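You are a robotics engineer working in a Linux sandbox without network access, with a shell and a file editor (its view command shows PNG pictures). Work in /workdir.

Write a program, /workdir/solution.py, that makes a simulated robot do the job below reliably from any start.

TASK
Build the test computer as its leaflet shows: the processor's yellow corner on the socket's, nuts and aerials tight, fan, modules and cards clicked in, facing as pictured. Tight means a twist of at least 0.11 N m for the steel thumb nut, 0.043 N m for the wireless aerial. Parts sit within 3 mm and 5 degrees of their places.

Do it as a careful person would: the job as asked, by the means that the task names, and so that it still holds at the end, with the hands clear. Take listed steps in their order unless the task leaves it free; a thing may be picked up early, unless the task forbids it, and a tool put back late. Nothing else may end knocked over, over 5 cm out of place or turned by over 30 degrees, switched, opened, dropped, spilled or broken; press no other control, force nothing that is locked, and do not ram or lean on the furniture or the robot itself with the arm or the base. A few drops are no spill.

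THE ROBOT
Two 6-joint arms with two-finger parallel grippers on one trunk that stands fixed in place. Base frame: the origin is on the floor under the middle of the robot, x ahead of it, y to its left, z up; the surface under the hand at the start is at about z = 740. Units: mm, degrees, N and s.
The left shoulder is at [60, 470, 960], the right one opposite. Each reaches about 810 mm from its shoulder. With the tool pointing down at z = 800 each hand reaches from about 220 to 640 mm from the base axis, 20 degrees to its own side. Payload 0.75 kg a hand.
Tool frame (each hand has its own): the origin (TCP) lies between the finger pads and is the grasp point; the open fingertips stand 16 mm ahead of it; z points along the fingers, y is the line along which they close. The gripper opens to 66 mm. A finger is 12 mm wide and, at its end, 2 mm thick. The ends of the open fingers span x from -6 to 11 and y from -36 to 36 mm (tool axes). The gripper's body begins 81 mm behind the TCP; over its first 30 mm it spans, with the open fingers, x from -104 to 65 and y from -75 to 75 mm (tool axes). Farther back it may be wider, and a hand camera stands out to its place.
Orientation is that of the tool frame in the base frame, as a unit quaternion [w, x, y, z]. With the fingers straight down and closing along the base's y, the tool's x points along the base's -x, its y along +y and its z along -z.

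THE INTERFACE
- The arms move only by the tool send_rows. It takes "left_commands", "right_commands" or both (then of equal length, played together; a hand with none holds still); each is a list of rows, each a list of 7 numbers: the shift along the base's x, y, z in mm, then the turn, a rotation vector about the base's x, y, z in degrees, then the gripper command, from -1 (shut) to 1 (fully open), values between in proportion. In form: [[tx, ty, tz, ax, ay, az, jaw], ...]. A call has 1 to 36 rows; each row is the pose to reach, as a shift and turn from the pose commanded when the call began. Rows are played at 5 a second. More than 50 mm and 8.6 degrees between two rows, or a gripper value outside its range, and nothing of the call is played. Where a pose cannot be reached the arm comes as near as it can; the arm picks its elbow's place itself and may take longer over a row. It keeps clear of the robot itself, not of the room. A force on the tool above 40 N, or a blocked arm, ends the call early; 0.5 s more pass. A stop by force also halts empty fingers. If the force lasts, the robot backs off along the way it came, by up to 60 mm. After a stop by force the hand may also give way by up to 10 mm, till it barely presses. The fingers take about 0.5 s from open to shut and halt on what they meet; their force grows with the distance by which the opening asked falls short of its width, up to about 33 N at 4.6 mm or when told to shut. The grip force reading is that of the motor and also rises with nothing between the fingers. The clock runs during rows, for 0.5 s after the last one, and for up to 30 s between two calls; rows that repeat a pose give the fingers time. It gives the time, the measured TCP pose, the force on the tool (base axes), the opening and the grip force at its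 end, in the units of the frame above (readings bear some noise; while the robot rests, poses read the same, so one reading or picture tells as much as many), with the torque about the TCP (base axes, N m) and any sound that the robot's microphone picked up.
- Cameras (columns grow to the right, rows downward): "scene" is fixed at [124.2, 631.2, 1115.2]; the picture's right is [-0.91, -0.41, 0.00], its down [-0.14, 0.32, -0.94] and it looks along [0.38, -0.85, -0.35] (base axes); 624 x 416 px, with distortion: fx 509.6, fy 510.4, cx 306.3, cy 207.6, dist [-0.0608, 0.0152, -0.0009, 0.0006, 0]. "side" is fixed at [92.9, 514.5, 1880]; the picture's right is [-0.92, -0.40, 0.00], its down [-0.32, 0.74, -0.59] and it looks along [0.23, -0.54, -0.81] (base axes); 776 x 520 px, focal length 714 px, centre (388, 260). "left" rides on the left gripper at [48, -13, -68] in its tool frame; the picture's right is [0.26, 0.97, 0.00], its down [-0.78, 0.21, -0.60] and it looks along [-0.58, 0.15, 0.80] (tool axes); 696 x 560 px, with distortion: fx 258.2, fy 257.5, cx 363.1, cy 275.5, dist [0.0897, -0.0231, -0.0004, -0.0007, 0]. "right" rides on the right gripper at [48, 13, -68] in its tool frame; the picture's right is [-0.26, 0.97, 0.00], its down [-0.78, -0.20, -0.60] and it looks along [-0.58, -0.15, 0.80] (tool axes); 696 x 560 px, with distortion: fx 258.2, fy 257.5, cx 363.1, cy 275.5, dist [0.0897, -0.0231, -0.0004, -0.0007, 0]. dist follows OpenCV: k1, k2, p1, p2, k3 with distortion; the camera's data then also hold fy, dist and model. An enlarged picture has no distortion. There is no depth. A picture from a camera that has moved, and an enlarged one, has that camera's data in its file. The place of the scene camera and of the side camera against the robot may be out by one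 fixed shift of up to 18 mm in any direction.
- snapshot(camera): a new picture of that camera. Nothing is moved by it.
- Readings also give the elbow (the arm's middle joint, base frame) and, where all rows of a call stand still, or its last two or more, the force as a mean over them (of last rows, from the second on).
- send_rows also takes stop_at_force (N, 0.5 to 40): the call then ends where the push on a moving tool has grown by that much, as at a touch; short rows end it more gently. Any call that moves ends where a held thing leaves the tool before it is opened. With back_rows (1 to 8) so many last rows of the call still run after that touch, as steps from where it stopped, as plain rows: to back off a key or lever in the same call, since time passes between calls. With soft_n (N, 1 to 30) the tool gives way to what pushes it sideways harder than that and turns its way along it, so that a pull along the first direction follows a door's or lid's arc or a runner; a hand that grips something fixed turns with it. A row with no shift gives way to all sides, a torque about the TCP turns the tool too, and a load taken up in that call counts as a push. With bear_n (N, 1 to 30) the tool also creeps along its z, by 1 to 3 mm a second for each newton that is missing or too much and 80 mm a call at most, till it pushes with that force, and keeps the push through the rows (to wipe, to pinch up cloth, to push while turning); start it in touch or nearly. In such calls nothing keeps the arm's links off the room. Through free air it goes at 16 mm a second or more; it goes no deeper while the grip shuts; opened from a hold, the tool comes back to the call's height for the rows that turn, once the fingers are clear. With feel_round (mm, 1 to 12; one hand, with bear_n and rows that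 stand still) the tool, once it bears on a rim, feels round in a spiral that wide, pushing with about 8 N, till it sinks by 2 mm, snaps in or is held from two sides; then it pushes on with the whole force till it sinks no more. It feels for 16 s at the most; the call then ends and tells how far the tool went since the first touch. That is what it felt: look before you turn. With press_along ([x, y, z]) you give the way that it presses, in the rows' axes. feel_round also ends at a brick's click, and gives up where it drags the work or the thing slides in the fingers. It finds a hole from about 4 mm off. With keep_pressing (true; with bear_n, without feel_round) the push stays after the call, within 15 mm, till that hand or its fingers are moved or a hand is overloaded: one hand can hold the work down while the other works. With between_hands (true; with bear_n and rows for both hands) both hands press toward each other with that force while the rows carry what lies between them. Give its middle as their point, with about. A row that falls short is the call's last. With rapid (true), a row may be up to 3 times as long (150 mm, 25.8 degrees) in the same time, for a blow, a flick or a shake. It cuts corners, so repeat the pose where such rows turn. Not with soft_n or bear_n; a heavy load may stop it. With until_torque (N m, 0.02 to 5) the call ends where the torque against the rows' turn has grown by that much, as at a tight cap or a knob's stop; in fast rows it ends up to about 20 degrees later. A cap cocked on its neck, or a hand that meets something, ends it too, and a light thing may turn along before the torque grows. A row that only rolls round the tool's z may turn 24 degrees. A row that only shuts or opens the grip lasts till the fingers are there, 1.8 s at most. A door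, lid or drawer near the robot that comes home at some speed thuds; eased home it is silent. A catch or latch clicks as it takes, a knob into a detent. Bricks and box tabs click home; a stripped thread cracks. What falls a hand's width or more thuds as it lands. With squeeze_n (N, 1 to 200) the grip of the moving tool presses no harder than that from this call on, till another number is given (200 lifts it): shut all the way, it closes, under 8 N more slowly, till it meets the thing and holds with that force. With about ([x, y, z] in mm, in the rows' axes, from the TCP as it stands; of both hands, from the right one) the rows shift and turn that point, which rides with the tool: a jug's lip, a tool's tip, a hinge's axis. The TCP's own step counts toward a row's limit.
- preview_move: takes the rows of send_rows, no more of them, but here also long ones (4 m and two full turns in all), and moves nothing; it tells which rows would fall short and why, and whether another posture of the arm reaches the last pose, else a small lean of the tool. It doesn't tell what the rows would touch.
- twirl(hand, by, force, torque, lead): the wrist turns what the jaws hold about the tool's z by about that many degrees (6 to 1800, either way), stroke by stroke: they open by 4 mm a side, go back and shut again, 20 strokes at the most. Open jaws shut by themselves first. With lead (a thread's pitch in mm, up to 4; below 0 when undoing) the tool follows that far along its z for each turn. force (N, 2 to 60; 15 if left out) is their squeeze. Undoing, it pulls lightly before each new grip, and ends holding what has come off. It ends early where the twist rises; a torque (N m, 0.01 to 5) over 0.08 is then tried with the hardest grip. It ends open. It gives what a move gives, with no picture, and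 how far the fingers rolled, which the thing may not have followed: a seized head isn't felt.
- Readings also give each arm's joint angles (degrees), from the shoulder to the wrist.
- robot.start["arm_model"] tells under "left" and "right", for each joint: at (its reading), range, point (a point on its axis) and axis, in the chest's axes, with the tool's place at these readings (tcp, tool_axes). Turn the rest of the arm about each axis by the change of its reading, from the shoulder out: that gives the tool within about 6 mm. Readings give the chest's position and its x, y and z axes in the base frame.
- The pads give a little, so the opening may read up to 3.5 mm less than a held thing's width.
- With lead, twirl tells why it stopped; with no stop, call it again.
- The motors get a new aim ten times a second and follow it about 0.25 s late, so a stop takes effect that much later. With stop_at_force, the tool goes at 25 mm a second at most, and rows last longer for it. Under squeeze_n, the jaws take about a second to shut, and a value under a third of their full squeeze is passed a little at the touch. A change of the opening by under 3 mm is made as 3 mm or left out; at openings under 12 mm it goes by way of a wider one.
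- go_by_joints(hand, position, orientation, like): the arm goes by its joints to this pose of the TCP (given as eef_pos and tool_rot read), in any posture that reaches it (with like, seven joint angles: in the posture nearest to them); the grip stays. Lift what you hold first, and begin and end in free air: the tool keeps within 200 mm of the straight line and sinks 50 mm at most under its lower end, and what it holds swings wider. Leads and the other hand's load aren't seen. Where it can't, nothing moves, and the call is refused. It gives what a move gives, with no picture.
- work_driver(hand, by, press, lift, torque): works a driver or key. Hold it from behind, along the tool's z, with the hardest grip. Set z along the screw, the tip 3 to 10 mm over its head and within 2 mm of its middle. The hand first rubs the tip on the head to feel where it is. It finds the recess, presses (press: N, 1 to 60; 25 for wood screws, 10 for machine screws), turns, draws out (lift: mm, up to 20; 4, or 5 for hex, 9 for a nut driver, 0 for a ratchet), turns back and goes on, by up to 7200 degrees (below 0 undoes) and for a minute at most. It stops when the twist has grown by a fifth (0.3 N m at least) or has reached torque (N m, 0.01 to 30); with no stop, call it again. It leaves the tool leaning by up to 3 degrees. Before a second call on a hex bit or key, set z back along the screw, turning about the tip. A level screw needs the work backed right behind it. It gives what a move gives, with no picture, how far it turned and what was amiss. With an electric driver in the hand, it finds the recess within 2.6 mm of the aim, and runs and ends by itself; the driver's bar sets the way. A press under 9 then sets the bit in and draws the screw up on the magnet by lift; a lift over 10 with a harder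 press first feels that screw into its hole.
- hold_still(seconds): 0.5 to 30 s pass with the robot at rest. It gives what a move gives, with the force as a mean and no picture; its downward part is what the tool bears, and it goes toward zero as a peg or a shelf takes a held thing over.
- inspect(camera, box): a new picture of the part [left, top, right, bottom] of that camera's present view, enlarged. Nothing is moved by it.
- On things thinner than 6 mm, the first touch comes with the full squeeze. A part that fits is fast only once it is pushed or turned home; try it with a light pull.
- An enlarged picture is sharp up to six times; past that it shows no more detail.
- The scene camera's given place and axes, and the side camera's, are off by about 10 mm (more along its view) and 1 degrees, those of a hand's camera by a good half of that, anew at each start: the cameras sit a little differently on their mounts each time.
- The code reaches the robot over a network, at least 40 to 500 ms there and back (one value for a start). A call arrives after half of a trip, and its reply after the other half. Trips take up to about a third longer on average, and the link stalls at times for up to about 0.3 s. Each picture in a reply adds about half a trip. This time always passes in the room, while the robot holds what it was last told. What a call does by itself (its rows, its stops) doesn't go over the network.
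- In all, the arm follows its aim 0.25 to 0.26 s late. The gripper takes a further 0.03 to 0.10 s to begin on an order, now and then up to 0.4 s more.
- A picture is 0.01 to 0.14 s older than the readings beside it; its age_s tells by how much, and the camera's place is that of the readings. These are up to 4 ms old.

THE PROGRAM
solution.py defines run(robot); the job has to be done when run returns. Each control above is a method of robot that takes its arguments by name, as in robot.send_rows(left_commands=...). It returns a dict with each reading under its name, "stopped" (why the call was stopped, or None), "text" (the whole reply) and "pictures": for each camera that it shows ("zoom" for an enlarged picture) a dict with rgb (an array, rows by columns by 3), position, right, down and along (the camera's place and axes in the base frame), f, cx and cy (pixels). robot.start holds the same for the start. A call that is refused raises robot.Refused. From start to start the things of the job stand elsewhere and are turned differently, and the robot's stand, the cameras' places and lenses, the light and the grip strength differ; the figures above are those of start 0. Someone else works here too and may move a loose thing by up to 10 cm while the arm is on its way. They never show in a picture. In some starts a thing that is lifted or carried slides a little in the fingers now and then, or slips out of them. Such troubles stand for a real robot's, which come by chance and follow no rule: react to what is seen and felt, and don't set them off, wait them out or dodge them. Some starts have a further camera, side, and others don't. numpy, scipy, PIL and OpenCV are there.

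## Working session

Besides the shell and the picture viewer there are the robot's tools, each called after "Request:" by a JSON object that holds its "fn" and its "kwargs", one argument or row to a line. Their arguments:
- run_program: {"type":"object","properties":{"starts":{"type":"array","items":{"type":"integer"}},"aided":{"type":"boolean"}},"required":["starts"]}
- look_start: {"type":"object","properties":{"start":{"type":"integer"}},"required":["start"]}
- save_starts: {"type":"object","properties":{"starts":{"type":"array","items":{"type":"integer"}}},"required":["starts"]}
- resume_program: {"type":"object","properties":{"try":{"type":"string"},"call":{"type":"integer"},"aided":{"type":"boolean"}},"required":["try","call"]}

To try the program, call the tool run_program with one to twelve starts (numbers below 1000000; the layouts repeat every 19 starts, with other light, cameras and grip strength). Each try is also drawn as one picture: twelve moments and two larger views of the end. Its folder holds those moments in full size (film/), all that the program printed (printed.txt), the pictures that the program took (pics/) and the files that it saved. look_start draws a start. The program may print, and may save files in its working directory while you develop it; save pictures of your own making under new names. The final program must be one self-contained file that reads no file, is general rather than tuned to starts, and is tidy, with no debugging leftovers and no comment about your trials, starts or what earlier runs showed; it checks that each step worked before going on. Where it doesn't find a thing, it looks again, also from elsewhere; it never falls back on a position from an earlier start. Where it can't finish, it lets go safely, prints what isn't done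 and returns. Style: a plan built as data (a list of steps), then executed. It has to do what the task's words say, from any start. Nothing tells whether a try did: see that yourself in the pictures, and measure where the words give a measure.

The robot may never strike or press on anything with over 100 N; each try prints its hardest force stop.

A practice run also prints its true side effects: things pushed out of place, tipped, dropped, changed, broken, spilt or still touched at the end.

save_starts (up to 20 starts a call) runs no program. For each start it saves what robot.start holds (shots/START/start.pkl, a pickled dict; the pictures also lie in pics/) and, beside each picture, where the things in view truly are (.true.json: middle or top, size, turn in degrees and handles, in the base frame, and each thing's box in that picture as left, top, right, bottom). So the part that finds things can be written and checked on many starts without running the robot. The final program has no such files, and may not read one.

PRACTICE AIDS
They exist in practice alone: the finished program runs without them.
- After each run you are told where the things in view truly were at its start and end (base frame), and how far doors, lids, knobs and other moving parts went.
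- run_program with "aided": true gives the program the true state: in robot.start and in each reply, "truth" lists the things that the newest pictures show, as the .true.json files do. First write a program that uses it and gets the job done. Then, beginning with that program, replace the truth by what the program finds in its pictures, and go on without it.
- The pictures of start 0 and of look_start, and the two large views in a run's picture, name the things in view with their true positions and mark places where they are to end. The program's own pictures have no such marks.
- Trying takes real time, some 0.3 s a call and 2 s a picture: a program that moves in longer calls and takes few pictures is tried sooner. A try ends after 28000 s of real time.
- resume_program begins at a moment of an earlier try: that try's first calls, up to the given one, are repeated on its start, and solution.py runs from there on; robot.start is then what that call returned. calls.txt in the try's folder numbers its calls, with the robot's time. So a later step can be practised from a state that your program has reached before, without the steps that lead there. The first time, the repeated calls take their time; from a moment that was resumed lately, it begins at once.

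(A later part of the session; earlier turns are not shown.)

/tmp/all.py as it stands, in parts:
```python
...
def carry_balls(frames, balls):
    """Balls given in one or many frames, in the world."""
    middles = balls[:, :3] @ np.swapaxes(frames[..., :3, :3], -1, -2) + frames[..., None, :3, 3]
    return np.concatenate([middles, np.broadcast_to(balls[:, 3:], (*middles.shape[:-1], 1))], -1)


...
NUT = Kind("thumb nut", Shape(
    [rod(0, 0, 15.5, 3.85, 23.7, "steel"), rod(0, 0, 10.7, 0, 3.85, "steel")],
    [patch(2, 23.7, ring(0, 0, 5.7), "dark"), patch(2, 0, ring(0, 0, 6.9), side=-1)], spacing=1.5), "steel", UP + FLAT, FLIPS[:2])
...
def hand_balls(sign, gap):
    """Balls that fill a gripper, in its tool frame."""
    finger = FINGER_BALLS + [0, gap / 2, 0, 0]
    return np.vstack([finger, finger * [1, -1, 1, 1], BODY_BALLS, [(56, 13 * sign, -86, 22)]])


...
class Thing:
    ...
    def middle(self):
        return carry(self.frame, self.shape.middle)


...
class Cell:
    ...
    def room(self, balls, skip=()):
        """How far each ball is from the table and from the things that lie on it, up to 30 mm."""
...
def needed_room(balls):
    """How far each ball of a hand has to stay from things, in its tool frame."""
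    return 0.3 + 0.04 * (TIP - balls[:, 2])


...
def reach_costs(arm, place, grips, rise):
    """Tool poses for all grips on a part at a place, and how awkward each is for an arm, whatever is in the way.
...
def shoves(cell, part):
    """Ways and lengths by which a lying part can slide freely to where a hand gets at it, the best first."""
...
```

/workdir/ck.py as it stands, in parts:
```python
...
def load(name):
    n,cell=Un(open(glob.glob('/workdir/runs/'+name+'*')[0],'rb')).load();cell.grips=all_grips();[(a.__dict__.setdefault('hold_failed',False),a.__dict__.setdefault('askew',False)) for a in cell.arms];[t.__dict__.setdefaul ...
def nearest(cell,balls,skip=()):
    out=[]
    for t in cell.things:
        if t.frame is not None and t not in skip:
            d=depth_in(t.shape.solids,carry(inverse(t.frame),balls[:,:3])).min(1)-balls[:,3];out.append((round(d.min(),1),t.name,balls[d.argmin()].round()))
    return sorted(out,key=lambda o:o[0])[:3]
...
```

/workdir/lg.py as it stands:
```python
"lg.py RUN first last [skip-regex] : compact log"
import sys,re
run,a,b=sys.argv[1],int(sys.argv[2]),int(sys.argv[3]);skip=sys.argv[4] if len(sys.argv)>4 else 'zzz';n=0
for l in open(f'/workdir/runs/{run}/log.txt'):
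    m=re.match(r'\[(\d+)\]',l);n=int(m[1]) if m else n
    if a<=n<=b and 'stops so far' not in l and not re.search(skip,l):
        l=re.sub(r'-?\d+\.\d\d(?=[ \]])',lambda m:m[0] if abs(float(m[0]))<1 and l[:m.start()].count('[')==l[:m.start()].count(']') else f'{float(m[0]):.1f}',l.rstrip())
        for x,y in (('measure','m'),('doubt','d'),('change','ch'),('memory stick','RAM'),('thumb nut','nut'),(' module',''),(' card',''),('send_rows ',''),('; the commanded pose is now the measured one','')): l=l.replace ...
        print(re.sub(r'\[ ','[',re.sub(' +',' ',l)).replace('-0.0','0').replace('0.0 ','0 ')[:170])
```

```bash
cd /workdir && ./py lg.py 045_start38 0 590 'press|land|shut' | grep -i "nut\|>>\|shov" | cut -c1-140
```

```text
[62] coarse nut 0.28
[72] find nut 0.38 [102.9 226.0 19.0] tilt 91.2 moved 1.0 164 twins [0.4 0.3]
[175] STEP 2 near nut tight sim 424s
[185] find nut 0.49 [149.7 4.0 7.7] tilt 91.3 moved 0.3 85 twins [0.5 0.3]
[185] plan nut right put down 8.5s 17.5 R:put down R:set in
[191] take nut right tilt 31 open 22 sup 0.01 refit [-0.5 0.1 -0.2 -0. 0. 0.1] gap 21.8/15.5 miss [-8.2 -21.8 38.1 -0.1 0.1 0.1]
!! near nut tight: the nut is not where it was
[200] find nut 0.41 [148.3 90.7 7.7] tilt 91.0 moved 86.7 113 twins [0.4 0.3 ]
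[210] find nut 0.49 [148.3 91.1 7.4] tilt 91.4 moved 0.5 0 twins [0.5 0.3]
!! near nut tight: no hand can get at the nut
[219] find nut 0.40 [103.2 226.0 18.8 ] tilt 91.4 moved 0.4 7 twins [0.4 0.2]
[257] find nut 0.38 [102.3 226.0 19.1] tilt 90.7 moved 0.9 176 twins [0.4 0.2]
[257] plan nut left hand over 1.2s 13.0 L:hand over R:set in
[267] take nut left tilt 18 open 44 sup 0.70 refit [-0.1 -0.3 -0.9 -0.3 0 0.6] gap 23.6/23.7 miss [1.3 0 -0.1 -0.1 -0.3 0.1]
[270] m nut sup 0.66 gap 23.6 ch [0.4 0.2 -2.3 0 -0.2 0] d [0.7]
[270] plan nut left hand over 1.0s 9.8 L:hand over R:set in
[278] m nut sup 0.41 gap 23.6 ch [-0.1 -0.1 0.8 0.1 0.1 0.1] d [0.2 0.2]
[290] take nut right tilt 63 open 26 sup 0.87 refit [-0.1 -1.1 0.3 -0.7 -0.6 0.0] gap 14.6/15.5 miss [0.5 0.3 0.4 0.2 -0.1 -0.3]
[294] m nut sup 0.81 gap 14.6 ch [-1.3 -0.6 -0.4 -0.5 -2.7 -0.8] d [0.2]
[294] plan nut right set in 0.0s 1.2
[303] m nut sup 0.78 gap 14.5 ch [0.1 0.2 0.2 0.3 0.2 0.6] d [0.1 0.2]
[313] m nut sup 0.79 gap 14.5 ch [-0.1 0.2 -0.5 0 0.2 -0.1] d [0.1 0.2]
[319] seat nut 0.73 [-0.1 0 -1.8 0.4 2.4 0]
[329] find nut 0.18 [-24.2 37.0 58.3] tilt 2.1 moved 0.6 13 twins [0.2 0.1 ]
[332] find nut 0.19 [-24.2 37.0 58.4] tilt 2.2 moved 0 5 twins [0.2 0.1]
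[341] find nut 0.21 [-75.9 -42.0 45.6] tilt 78.9 moved 95.2 168 twins [0.2 0.2]
!! near nut tight: the nut does not sit in its place
[351] find nut 0.18 [40.2 -168.8 36.3] tilt 113.3 moved 172.2 140 twins [0.2 0.2]
[385] coarse nut 0.24
[396] find nut 0.18 [60.9 -289.1 32.2 ] tilt 61.0 moved 125.5 124 twins [0.2 0.1]
[430] coarse nut 0.27
[439] find nut 0.09 [65.4 -185.1 20.1] tilt 70.8 moved 73.6 171 twins [0.1 0.1]
[473] coarse nut 0.14
[482] find nut 0.10 [122.3 -182.5 22.1] tilt 37.3 moved 126.1 57 twins [0.1 0.1]
[516] coarse nut 0.21
[525] find nut 0.14 [-7.7 -230 21. ] tilt 89.1 moved 95.4 91 twins [0.1 0.1]
!! near nut tight: the nut is not to be found
[534] find nut 0.48 [148.3 91.2 7.6] tilt 91.5 moved 0.3 170 twins [0.5 0.3]
!! near nut tight: no hand can get at the nut
[538] STEP 3 far nut tight sim 1450s
[547] find nut 0.49 [148.3 91.2 7.9] tilt 91.5 moved 0.3 171 twins [0.5 0.3]
!! far nut tight: no hand can get at the nut
[556] find nut 0.50 [148.4 91.2 7.2] tilt 91.7 moved 0.7 0 twins [0.5 0.3]
!! far nut tight: no hand can get at the nut
[566] find nut 0.50 [148.3 91.1 7.5] tilt 91.5 moved 0.3 171 twins [0.5 0.3]
!! far nut tight: no hand can get at the nut
[575] find nut 0.49 [148.3 91.2 7.9] tilt 91.5 moved 0.5 16 twins [0.5 0.3]
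!! far nut tight: no hand can get at the nut
[584] find nut 0.47 [148.6 91.2 7.4] tilt 91.4 moved 0.6 174 twins [0.5 0.3]
!! far nut tight: no hand can get at the nut
```

```bash
cd /workdir && cat /sys/fs/cgroup/memory.max /sys/fs/cgroup/memory.peak /sys/fs/cgroup/memory.events 2>/dev/null; free -m; ulimit -a | grep -i "mem\|cpu"; dmesg 2>/dev/null | tail -3; df -h /workdir /tmp | cat; du -sh runs; cat src/e_board.py | cut -c1-170; cat > t_.py <<'EOF'
from ck import *
cell=load('045_start38/ck_0538')
part=[t for t in cell.things if t.kind is NUT and t.frame is not None and t.middle[0]>140][0];print(part.frame.round(2))
g=cell.grips[NUT]
for t in cell.things:
    if t.name=='leaflet': print(t.frame.round(2))
for arm in cell.arms:
    reach,tools=reach_costs(arm,part.frame,g,20);ok=np.isfinite(reach);print(arm.side,arm.shoulder,ok.sum(),np.degrees(np.arccos(-tools[ok][:,2,2])).min() if ok.any() else None)
    W=np.broadcast_to(g.widths,ok.shape)[ok];T=tools[ok];res=[]
    for t,w in zip(T,W):
        b=hand_balls(arm.sign,w+6);s=cell.room(carry_balls(t,b),[part])-needed_room(b);res.append((s.min(),t,w,b))
    for s,t,w,b in sorted(res,key=lambda r:-r[0])[:5]: print(round(s,1),w,t[:3,2].round(2),nearest(cell,carry_balls(t,b),[part])[:2])
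print([(w.round(2),l) for w,l in shoves(cell,part)[:10]])
EOF
./py t_.py
```

```text
               total        used        free      shared  buff/cache   available
Mem:            3984         363        2944          13         917        3621
Swap:              0           0           0
max locked memory           (kbytes, -l) 8192
max memory size             (kbytes, -m) unlimited
cpu time                   (seconds, -t) unlimited
virtual memory              (kbytes, -v) unlimited
Filesystem      Size  Used Avail Use% Mounted on
/dev/vda        252G   15G   67G  18% /
/dev/vda        252G   15G   67G  18% /
12G	runs
from d_fit import *


# ---------------------------------------------------------------- the bench
# The world's frame lies on the table under the middle of the mainboard; the ports are on its +y side.

TABLE, FRONT = 740.0, -206.0
MAT, PCB, SLOT_TOP = 12.0, 29.6, 37.6

# The small bright components on the circuit board, which serve as landmarks.
SPECKS = np.insert(np.reshape([
    -101.64, 25.17, -98.48, 115.53, -94.19, -82.96, -91.88, -24.22, -87.18, 9.39, -91.22, 14.86, -86.90, 79.13,
    -83.72, 126.30, -73.98, -91.84, -75.67, -31.06, -68.14, -28.62, -71.37, 6.35, -68.37, 33.45, -80.78, 41.53,
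    -75.36, 56.29, -73.65, 77.71, -68.08, 77.83, -80.99, 94.33, -76.67, 99.41, -73.62, 105.32, -74.21, 111.12,
    -52.72, -89.55, -52.69, -84.84, -59.97, -13.40, -64.58, 101.26, -67.14, 118.95, -55.72, 120.30, -65.06, 126.94,
    -41.39, -96.46, -42.30, -90.64, -46.25, -46.23, -42.89, -41.02, -37.49, -21.76, -37.83, -13.56, -38.76, -6.00,
    -38.76, 39.66, -38.81, 43.87, -42.68, 75.19, -43.61, 105.02, -23.75, -95.27, -35.98, -85.65, -24.43, -82.57,
    -23.86, -77.52, -34.50, -71.98, -36.36, -35.04, -25.76, -2.94, -33.58, 33.49, -30.61, 57.77, -27.40, 95.48,
    -32.61, 112.31, -33.44, 128.15, -11.45, -73.36, -11.95, -57.48, -21.97, -53.63, -8.65, -49.16, -16.44, -42.90,
    -14.93, -6.15, -9.01, -5.86, -9.09, 0.34, -12.91, 2.76, -13.00, 9.19, -7.87, 10.49, -9.07, 24.51, -20.83, 25.99,
    -8.55, 47.42, -15.66, 49.86, -11.71, 54.84, -10.93, 63.28, -20.42, 82.61, -6.53, -75.87, -0.39, -72.18,
    3.32, -16.20, -2.50, 37.51, 6.43, 63.70, -1.84, 93.08, -1.97, 119.81, 13.72, -92.16, 19.07, -90.73, 14.82, -66.61,
    10.15, -61.85, 17.40, -47.86, 16.66, 2.22, 34.64, -93.51, 28.35, -93.02, 29.55, -88.26, 31.12, -78.98,
    35.33, -67.66, 28.57, -19.84, 35.05, 68.84, 42.20, -97.31, 38.46, -92.55, 40.55, -65.39, 46.65, -56.07,
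    41.22, 70.74, 59.88, -55.89, 62.66, -41.38, 58.62, -20.40, 64.83, 68.81, 59.96, 73.15, 73.78, -64.73,
    76.36, -54.76, 77.90, -14.09, 79.98, -1.46, 71.40, 25.21, 73.42, 32.18, 81.12, 50.46, 69.18, 56.20, 76.87, 91.63,
    89.77, -64.56, 88.28, -57.92, 94.31, -50.74, 89.21, -42.54, 83.04, -8.17, 96.37, -7.26, 89.68, -2.78,
    94.39, 22.68, 86.50, 57.95, 96.59, 63.84, 99.88, -52.84, 104.42, -19.80, 97.47, 51.27, 105.30, 52.90,
    102.39, 83.23, 97.46, 88.19, 101.84, 92.72], (-1, 2)), 2, PCB, axis=1)

SLOTS = {"right memory": (35.9, -31, 132.8, 8.2), "left memory": (35.9, 105, 132.8, 8.2),
         "orange": (-4, -83, 29.2, 8.6), "yellow": (67.9, -83, 56.6, 8.6),
         "graphics": (-58, 50, 8.4, 91.6), "sound": (-100, 75, 8.6, 29.2)}
SOCKET = (36, 37)
STUDS = [(-24, 37), (96, 37)]
POSTS = [(-84.7, -127), (84.7, -127)]
STUD_TOP, POST_SEAT, POST_TOP = 55.4, 42.4, 50.2

MAINBOARD = Shape(
    [box(0, 0, 240, 290, MAT, 18), box(0, 15.2, 225.5, 244.2, PCB - 1.6, PCB), box(*SOCKET, 47.9, 47.9, PCB, 33.6),
     box(-69.1, -53.3, 34, 35, PCB, 38.6), box(36, 79.7, 66, 5.5, PCB, 36.3), box(36, -6.2, 68, 7.8, PCB, 35.2)]
    + [box(*slot, PCB, SLOT_TOP) for slot in SLOTS.values()]
    + [box(x, 129.7, 16, 14, PCB, 43.3) for x in (-19.6, 14.3, 50.4, 85.3)]
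    + [solid for stud in STUDS for solid in (rod(*stud, 8.9, PCB, 38.9), rod(*stud, 5, 38.9, STUD_TOP))]
    + [solid for post in POSTS for solid in (rod(*post, 12.5, 18, POST_SEAT), rod(*post, 5.9, POST_SEAT, POST_TOP))], spacing=5)

# The tray under the mainboard, with the holders for the cards and the processor's pedestal.
HOLDERS = [(55, -185, 137.5, 12), (55, -230, 137.5, 12), (10, -295, 34, 12), (85, -295, 59, 12), (-65, -252, 12, 97),
           (-125, -252, 12, 34)]
TRAY = Shape([box(-15, 0, 300, 690, -MAT, MAT), box(-120, 200, 28, 28, MAT, 22)]
             + [box(*holder, MAT, 21) for holder in HOLDERS], spacing=12)
DECK = Shape([box(-30, 0, 420, 1280, 770, 835)] + [rod(60, y, diameter, 835, top) for y in (-470, 470)
                                                   for diameter, top in ((210, 860), (140, 1000))], spacing=60)
FLOOR = Shape([box(FRONT - 200, 0, 400, 1600, -1, 0)], spacing=25)Traceback (most recent call last):
  File "/workdir/t_.py", line 2, in <module>
    cell=load('045_start38/ck_0538')
  File "/workdir/ck.py", line 7, in load
    n,cell=Un(open(glob.glob('/workdir/runs/'+name+'*')[0],'rb')).load();cell.grips=all_grips();[(a.__dict__.setdefault('hold_failed',False),a.__dict__.setdefault('askew',False)) for a in cell.arms];[t.__dict__.setdefault("turned",0.) for t in cell.things];cell.__dict__.update(slides=0,setbacks=0,random=np.random.default_rng(0));return cell
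                   ~~~~~~~~~~~~~~~~~~~~~~~~~~~~~~~~~~~~^^^
IndexError: list index out of range
```

```bash
cd /workdir && ls && wc -l src/*.py && ls runs | tail -12 && free -m && nproc
```

```text
__pycache__
armfit.py
armlib.py
bak_src_1
bak_src_2
bak_src_3
bak_src_4
bak_src_5
bak_src_6
bak_src_7
bak_src_8
bak_src_9
big.py
build.py
ck.py
closeload.py
col.py
col2.py
data
dev.py
e1.py
edit.py
exp.py
explib.py
fb2.py
fb3.py
fb4.py
fb5.py
fingfit.py
fingfit2.py
fitboard.py
fparts.py
ftray.py
hooks.py
ins.py
kin.py
lagfit.py
lg.py
m4.py
mapspecks.py
mis.py
mparts.py
mv.py
offline.py
pics
py
remap.py
runs
sfm.py
sfm2.py
sh.py
shots
solution.py
src
start0
t.py
t1.py
t_.py
tclose.py
tfind.py
tm2.py
tmeasure.py
tplan.py
truths.py
tsearch.py
tw.py
vis.py
   115 src/a_geom.py
   166 src/b_shape.py
   151 src/c_view.py
    40 src/d_fit.py
    54 src/e_board.py
    62 src/f_parts.py
    77 src/g_hand.py
   116 src/h_sight.py
   250 src/i_search.py
   167 src/j_arm.py
   389 src/k_cell.py
   121 src/l_survey.py
   135 src/m_grips.py
   144 src/n_scene.py
   186 src/o_plan.py
   292 src/p_hold.py
   215 src/q_build.py
   142 src/r_run.py
  2822 total
041_start53
042_start0
043_start42
043_start53
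044_start22
044_start25
044_start28
044_start43
045_start20
045_start21
045_start27
045_start38
               total        used        free      shared  buff/cache   available
Mem:            3984         365        2850          13        1009        3618
Swap:              0           0           0
2
```

```bash
cd /workdir && cat src/q_build.py src/r_run.py
```

```text
from p_hold import *


# ---------------------------------------------------------------- building the parts in

STROKE_STEP = 6     # degrees a row, in turning a part down its thread


class Thread(typing.NamedTuple):
    travel: float       # how far the part goes down its thread
    pitch: float
    squeeze: float      # the grip, which slips before the thread can strip
    twist: float        # the torque at which a stroke ends


class Step(typing.NamedTuple):
    title: str
    kind: Kind
    place: np.ndarray   # where the part comes to sit; one with a thread, before it is turned
    mouth: float        # how far above that it enters
    play: float         # by how much it may miss sideways there
    catch: float = 0.0  # how far above its place it meets a catch that it has to be pushed past
    thread: Thread = None
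    onto: Kind = None   # the part that it lies on


def foot_of(part):
    """Some points at the lower end of a part, in its own frame."""
    low = part.shape.points[part.shape.points[:, 2] < 5]
    return low[pick_some(12, len(low))]


def misfit(part, place, frame):
    """How far a pose is from a place: sideways, in height, in angle, and in the height of its body's highest corner."""
    step, body = offset(place, frame), part.shape.solids[0]
    angle = np.degrees(np.arccos(min(frame[2, 2], 1))) if part.kind.round else norm(step[3:])
    return np.array([norm(step[:2]), abs(step[2]), angle, step[2] + np.abs(frame[2, :2]) @ body[3:5]])


def seen_at(cell, part, place, arms):
    """The pose near a place at which the hands' cameras see a part, and how well its edges support that."""
    views = cell.looks(arms, around(part, place))
    length = part.shape.solids[0, 3]
    starts = [place] + [place @ pose((0, 0, 2.5), ry(np.degrees(rise / length))) for rise in (-2.5, 2.5) if length > 30]
    return max((fit(part.shape, start, [view.close or view for view in views], (2.5, 1.5, 1, 0.6, 0.35),
                    (start, trust(1.5, 3)), hiders(cell, part)) for start in starts), key=lambda found: found[1])


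def sits(cell, part, step):
    """Whether a part, as it was last seen, sits at a step's place; if so, it is taken to be just there."""
    allowed = (4, 3, 8, 3.5) if step.catch else (2.2, 1.7, 4, 2.5)
    for place in step.place @ cell.grips[part.kind].alike:
        if (misfit(part, place, part.frame) < allowed).all():
            part.frame = place
            return True
    return False


def check_seat(cell, part, step, arms):
    """Makes sure by the look of it that a part that was left at a step's place sits there."""
    left_at = part.frame
    part.frame, support = seen_at(cell, part, left_at, arms)
    if support < 0.3 or not sits(cell, part, step):
        part.frame = left_at
        locate(cell, part)
        if not sits(cell, part, step):
            raise Setback(f"the {part.name} does not sit in its place")


def true_place(cell, step, arms):
    """A step's place, moved with the part that it lies on."""
    for base in cell.things:
        if step.onto and base.kind is step.onto:
            step_aside = offset(base.frame, seen_at(cell, base, base.frame, arms)[0])
            return nudged(step.place, np.clip(step_aside * [1, 1, 0, 0, 0, 1], -1.3, 1.3))
    return step.place


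def set_in(cell, part, step):
    """Lines a held part up with its place, lowers it, clicks it in where that is asked, and lets go."""
    arm, foot = part.holder, foot_of(part)
    carry_over(cell, part, step.place, step.mouth + np.array([14, 20, 9]))
    watcher = vantage(cell, [cell.other(arm)], part, carry(part.frame, foot), [(arm.tool @ arm.eye)[:3, 3]], -0.5)
    goal, cell.heard, lengthwise = true_place(cell, step, (arm, watcher)), "", 0
    for attempt in range(5):
        gauge(cell, part, watcher)
        place, gap = place_for_hand(cell, part, goal)
        aim = place @ pose((lengthwise, 0, 0))
        cell.land(arm, above(aim, step.mouth - 1) @ inverse(arm.in_hand), DOWN, (8, 4), carry(arm.in_hand, foot),
                  (step.play, 2.5), relax=False)
        ease_down(cell, part, aim, step.catch, 1 if step.catch and attempt % 2 == 0 else 4)
        aside, height, angle, _ = misfit(part, aim, part.frame)
        if step.catch and height < step.mouth + 1.5 and aside < 3.5 and angle < 6:
            if attempt == 3:
                cell.feel_in(arm, 26)
            else:
                push_home(cell, part, aim, 28 if attempt else 24)
        if "snap" not in cell.heard:
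            gauge(cell, part, watcher)
        height = part.frame[2, 3] - place[2, 3]
        if "snap" in cell.heard or (not step.catch and abs(height) < min(0.5 * step.mouth, 2)):
            let_go(cell, arm, gap, place)
            return check_seat(cell, part, step, (arm, watcher))
        rise = 2 * part.shape.solids[0, 3] * part.frame[2, 0]     # the end that stands higher has missed
        lengthwise = np.clip(0.5 * lengthwise - 0.4 * rise, -1.2, 1.2)
        cell.line(arm, above(arm.tool, step.mouth + 14 - height), 5, relax=True)
    raise Setback(f"the {part.name} does not go in")


def put_down(cell, part, place):
    arm = part.holder
    carry_over(cell, part, place, (20, 15, 30))
    gauge(cell, part)
    place, gap = place_for_hand(cell, part, place)
    cell.close_in(arm, above(place, 2) @ inverse(arm.in_hand), DOWN, (10, 5))
    ease_down(cell, part, place, -5, 1)
    let_go(cell, arm, gap, place)


def hand_over(cell, part, grip, width, place):
    giver, taker = part.holder, cell.other(part.holder)
    cell.travel(giver, place @ inverse(giver.in_hand))
    check_hold(cell, giver)
    take(cell, taker, part, grip, width, min(width + 10, OPEN))
    let_go(cell, giver, min(giver.width + 10, OPEN))
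    gauge(cell, part)


def bring(cell, part, goal, pushed=False):
    """Takes a part from grip to grip till it is held by one that suits a goal; without a goal, sets it aside."""
    for _ in range(12):
        arm, grips, action, target = Transfer(cell, part, goal, pushed).solve()
        if not part.holder:
            pick_up(cell, arm, part, grips)
        elif action == "hand over":
            hand_over(cell, part, *target)
        elif action == "put down":
            put_down(cell, part, target)
            if goal is None:
                return
            locate(cell, part)
        else:
            return
    raise Setback(f"the {part.name} does not get into a fitting grip")


def longest_run(good):
    """Where the longest stretch of true values begins, and its length, for each row."""
    lengths = np.zeros((len(good), good.shape[1] + 1), int)
    for column in reversed(range(good.shape[1])):
        lengths[:, column] = (lengths[:, column + 1] + 1) * good[:, column]
    return lengths.argmax(1), lengths.max(1)


def best_stroke(cell, part, seat):
    """The arm, opening and tool poses, in the part's frame, that turn a round part clockwise by the most at one go."""
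    grips = cell.grips[part.kind]
    grips = grips.only(grips.frames[:, 2, 2] < -0.25)
    turns = np.array([pose(rotation=rz(-angle)) for angle in range(0, 720, STROKE_STEP)])
    poses = turns @ grips.frames[:, None]
    prices = 25 * grips.flaws + 150 * (1 + grips.frames[:, 2, 2])
    options, best = [], (-np.inf, None)
    for arm in cell.arms:
        good = arm.margin(above(seat, 12) @ poses) > 2
        good[good] = (arm.margin(seat @ poses[good]) > 2) & (arm.margin(backed(seat @ poses[good], 28)) > 0)
        worths = np.minimum(STROKE_STEP * longest_run(good)[1], 290) - prices
        options += [(worth, arm, index, good[index]) for index, worth in enumerate(worths) if good[index].any()]
    for hope, arm, index, good in sorted(options, key=lambda option: -option[0])[:150]:
        for spare, price in ((14, 0), (8, 25)) if hope > best[0] else ():
            balls = hand_balls(arm.sign, grips.widths[index] + spare)
            room = cell.room(carry_balls(seat @ poses[index, :len(turns) // 2], balls), [part]) - needed_room(balls)
            (first,), (count,) = longest_run(good[None] & np.tile(room.min(1) > 2, 2))
            count = min(count, 290 // STROKE_STEP)
            worth = STROKE_STEP * count - prices[index] - price
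            if count > 3 and worth > best[0]:
                best = worth, (arm, grips.widths[index], spare, poses[index, first:first + count])
    if best[1] is None:
        raise Setback(f"there is no room to turn the {part.name}")
    return best[1]


def tighten(cell, part, step):
    """Turns a part down its thread, stroke by stroke, till fresh grips in a row meet the twist that is asked."""
    thread, start = step.thread, step.place
    seat = above(start, -thread.travel)
    arm, width, spare, stroke = best_stroke(cell, part, seat)
    place = part.frame = above(start, -min(thread.pitch * part.turned / 360, thread.travel))
    cell.make_way(arm)
    approach(cell, arm, part, place @ stroke[0], width + spare)
    stops, done, whole, first = 0, 0, 360 * thread.travel / thread.pitch, part.turned
    while stops < (2 if part.turned > 0.85 * whole else 4):
        if part.turned > first:
            cell.send(arm, [arm.read_for(place @ grip) for grip in [*stroke[done::-1], stroke[0]]], relax=True)
        if part.turned > first + 1.6 * whole + 360:
            raise Setback(f"the {part.name} does not get tight")
        cell.look(arm)
        tool = place @ stroke[0]
        if (np.abs(carry(inverse(tool), arm.tool[:3, 3])) > (2, 1.3, 2.5)).any():
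            cell.land(arm, tool, tool[:3, 2], (14, 8, 4) if part.turned == first else (7, 3.5), [(0, 0, TIP)], (1.3, 2))
        cell.jaws(arm, 0, squeeze_n=thread.squeeze)
        if not -4.5 < arm.gap - width < 2.5:
            cell.jaws(arm, width + spare, squeeze_n=200)
            draw_back(cell, arm, part)
            raise Setback(f"the {arm.side} hand did not get hold of the {part.name}")
        try:
            cell.send(arm, [arm.read_for(place @ grip) for grip in stroke[1:]], until_torque=thread.twist)
            done, stops = len(stroke) - 1, 0
        except Stopped as stop:
            done = np.argmin([apart(place @ grip, arm.tool)[1] for grip in stroke])
            stops = (stops + 1 if done <= 4 else 1) * ("torque" in str(stop))
        cell.jaws(arm, width + spare, squeeze_n=200)
        part.turned += STROKE_STEP * max(done, 1)
        place = part.frame = above(start, -min(thread.pitch * part.turned / 360, thread.travel))
    draw_back(cell, arm, part)
    check_seat(cell, part, step._replace(place=seat), (arm,))
from q_build import *


# ---------------------------------------------------------------- the job

def card_step(title, kind, slot):
    x, y, length, width = SLOTS[slot]
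    return Step(title, kind, pose((x, y, SLOT_TOP - TAB), rz(0 if length > width else -90)), TAB, 0.9, catch=4.3)


PLAN = [
    Step("processor into its socket", PROCESSOR, pose((*SOCKET, 33.6)), 3, 0.7),
    Step("heat sink onto the studs", SINK, pose((*SOCKET, 39.6)), 15, 0.9),
    *[Step(f"{which} thumb nut tight", NUT, pose((*stud, 47)), 8.4, 0.7, thread=Thread(4.9, 0.8, 200, 0.13))
      for which, stud in zip(("near", "far"), STUDS)],
    Step("fan clicked onto the heat sink", FAN, pose((*SOCKET, 62.8)), 6.5, 0.6, catch=2, onto=SINK),
    card_step("left memory stick clicked in", MEMORY, "left memory"),
    card_step("right memory stick clicked in", MEMORY, "right memory"),
    card_step("orange module clicked in", ORANGE, "orange"),
    card_step("yellow module clicked in", YELLOW, "yellow"),
    card_step("graphics card clicked in", GRAPHICS, "graphics"),
    card_step("sound card clicked in", SOUND, "sound"),
    *[Step(f"{which} aerial tight", AERIAL, pose((*post, 44)), 6.2, 0.8, thread=Thread(1.8, 0.6, 26, 0.06))
      for which, post in zip(("far", "near"), POSTS[::-1])],
]


def covers(other, part, place):
    """Whether a loose thing lies on a part that is at some place, or over it."""
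    lifted = np.vstack([carry(above(place, height), part.shape.skin[::3]) for height in (6, 12, 20)])
    return depth_in(other.shape.solids, carry(inverse(other.frame), lifted)).min() < -1


def loose_things(cell, but):
    return [thing for thing in cell.things if thing.kind and not thing.fitted and thing.frame is not None and thing is not but]


def choose_part(cell, step):
    """The part for a step: one that is in hand, else the nearest of its kind that lies free."""
    def trouble(part):
        if part.frame is None or part.holder:
            return -1 if part.holder else np.inf
        covered = any(covers(other, part, part.frame) for other in loose_things(cell, part))
        return norm(part.middle - step.place[:3, 3]) + 20 * hindrance(cell, part, None, []) + 1000 * covered
    return min((part for part in cell.things if part.kind is step.kind and not part.fitted), key=trouble)


def hindrance(cell, part, place, gone):
    """How awkward it would be to hold a part where it lies, and at a place, if some things were gone."""
    things, cell.things = cell.things, [thing for thing in cell.things if thing not in gone]
    transfer, cell.things = Transfer(cell, part, place), things
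    return min(transfer.start.min(), 40) + (place is not None) * min(transfer.end.min(), 40)


def clear_round(cell, part, place):
    """Sets aside the loose parts that lie on a part or on its place, or that keep the hands from either."""
    loose = sorted(loose_things(cell, part), key=lambda other: min(
        ball_gap(carry_balls(frame, part.shape.balls), carry_balls(other.frame, other.shape.balls)) for frame in (part.frame, place)))
    gone = [other for other in loose if covers(other, part, place) or (not part.holder and covers(other, part, part.frame))]
    spoilt = hindrance(cell, part, place, gone) - 10
    if spoilt > 0 and spoilt > hindrance(cell, part, place, loose):
        choices = [[*gone, *more] for count in (1, 2, 3) for more in itertools.combinations(loose[:6 - count], count)]
        gone = min([gone] + choices, key=lambda some: hindrance(cell, part, place, some) + 7 * len(some))
    for other in sorted(set(gone), key=lambda other: -other.middle[2]):
        empty_hands(cell)
        locate(cell, other)
        bring(cell, other, None)
    return bool(gone)


def empty_hands(cell):
    for arm in cell.arms:
        if arm.held:
            bring(cell, arm.held, None)


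def build_in(cell, step):
    """Gets a part for a step, frees it and its place, and sets it in; gives the part."""
    part = choose_part(cell, step)
    if part.holder and (part.holder.hold_failed or part.holder.askew):
        cell.grips[part.kind].shun(part.holder.grip)
    if not part.holder or part.holder.askew:
        empty_hands(cell)
        locate(cell, part)
    if clear_round(cell, part, step.place):
        locate(cell, part)
    if step.catch or part.holder or not sits(cell, part, step):
        if not part.holder and hindrance(cell, part, None, []) > 39 - 7 * min(cell.setbacks, 4):
            shove(cell, part)
            locate(cell, part)
        bring(cell, part, step.place, step.catch > 0)
        part.holder.hold_failed = True      # unless the part goes in now
        set_in(cell, part, step)
    part.fitted = True
    return part


def carry_out(cell, step):
    """Does a step, and goes at it anew after each setback."""
    part = None
    for cell.setbacks in range(12):
        try:
            for arm in cell.arms:
                check_hold(cell, arm)
            part = part or build_in(cell, step)
            return tighten(cell, part, step) if step.thread else None
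        except (Setback, ValueError) as setback:
            print(f"{step.title}: {setback}")
    raise Setback("a step has failed too often")


def set_down(cell, arm):
    """Lowers what a hand holds straight down till it stands on something, and lets go."""
    with contextlib.suppress(Setback):
        ease_down(cell, arm.held, above(arm.held.frame, -250), 0, 1)
    let_go(cell, arm, min(arm.width + 12, OPEN), arm.held.frame)


def withdraw(cell):
    """Puts down what the hands still hold and takes them away from the work."""
    for arm in cell.arms * 2:
        with contextlib.suppress(Setback, ValueError):
            check_hold(cell, arm)
            if arm.held:
                bring(cell, arm.held, None)
        with contextlib.suppress(Setback):
            if arm.held:
                set_down(cell, arm)
            cell.go(arm, arm.rest)


def run(robot):
    cell, done = Cell(robot), 0
    cell.grips = all_grips()
    try:
        take_stock(cell)
        for step in PLAN:
            carry_out(cell, step)
            done += 1
    except Setback as setback:
        print(f"Not done, as {setback}: " + ", ".join(step.title for step in PLAN[done:]))
    withdraw(cell)
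```

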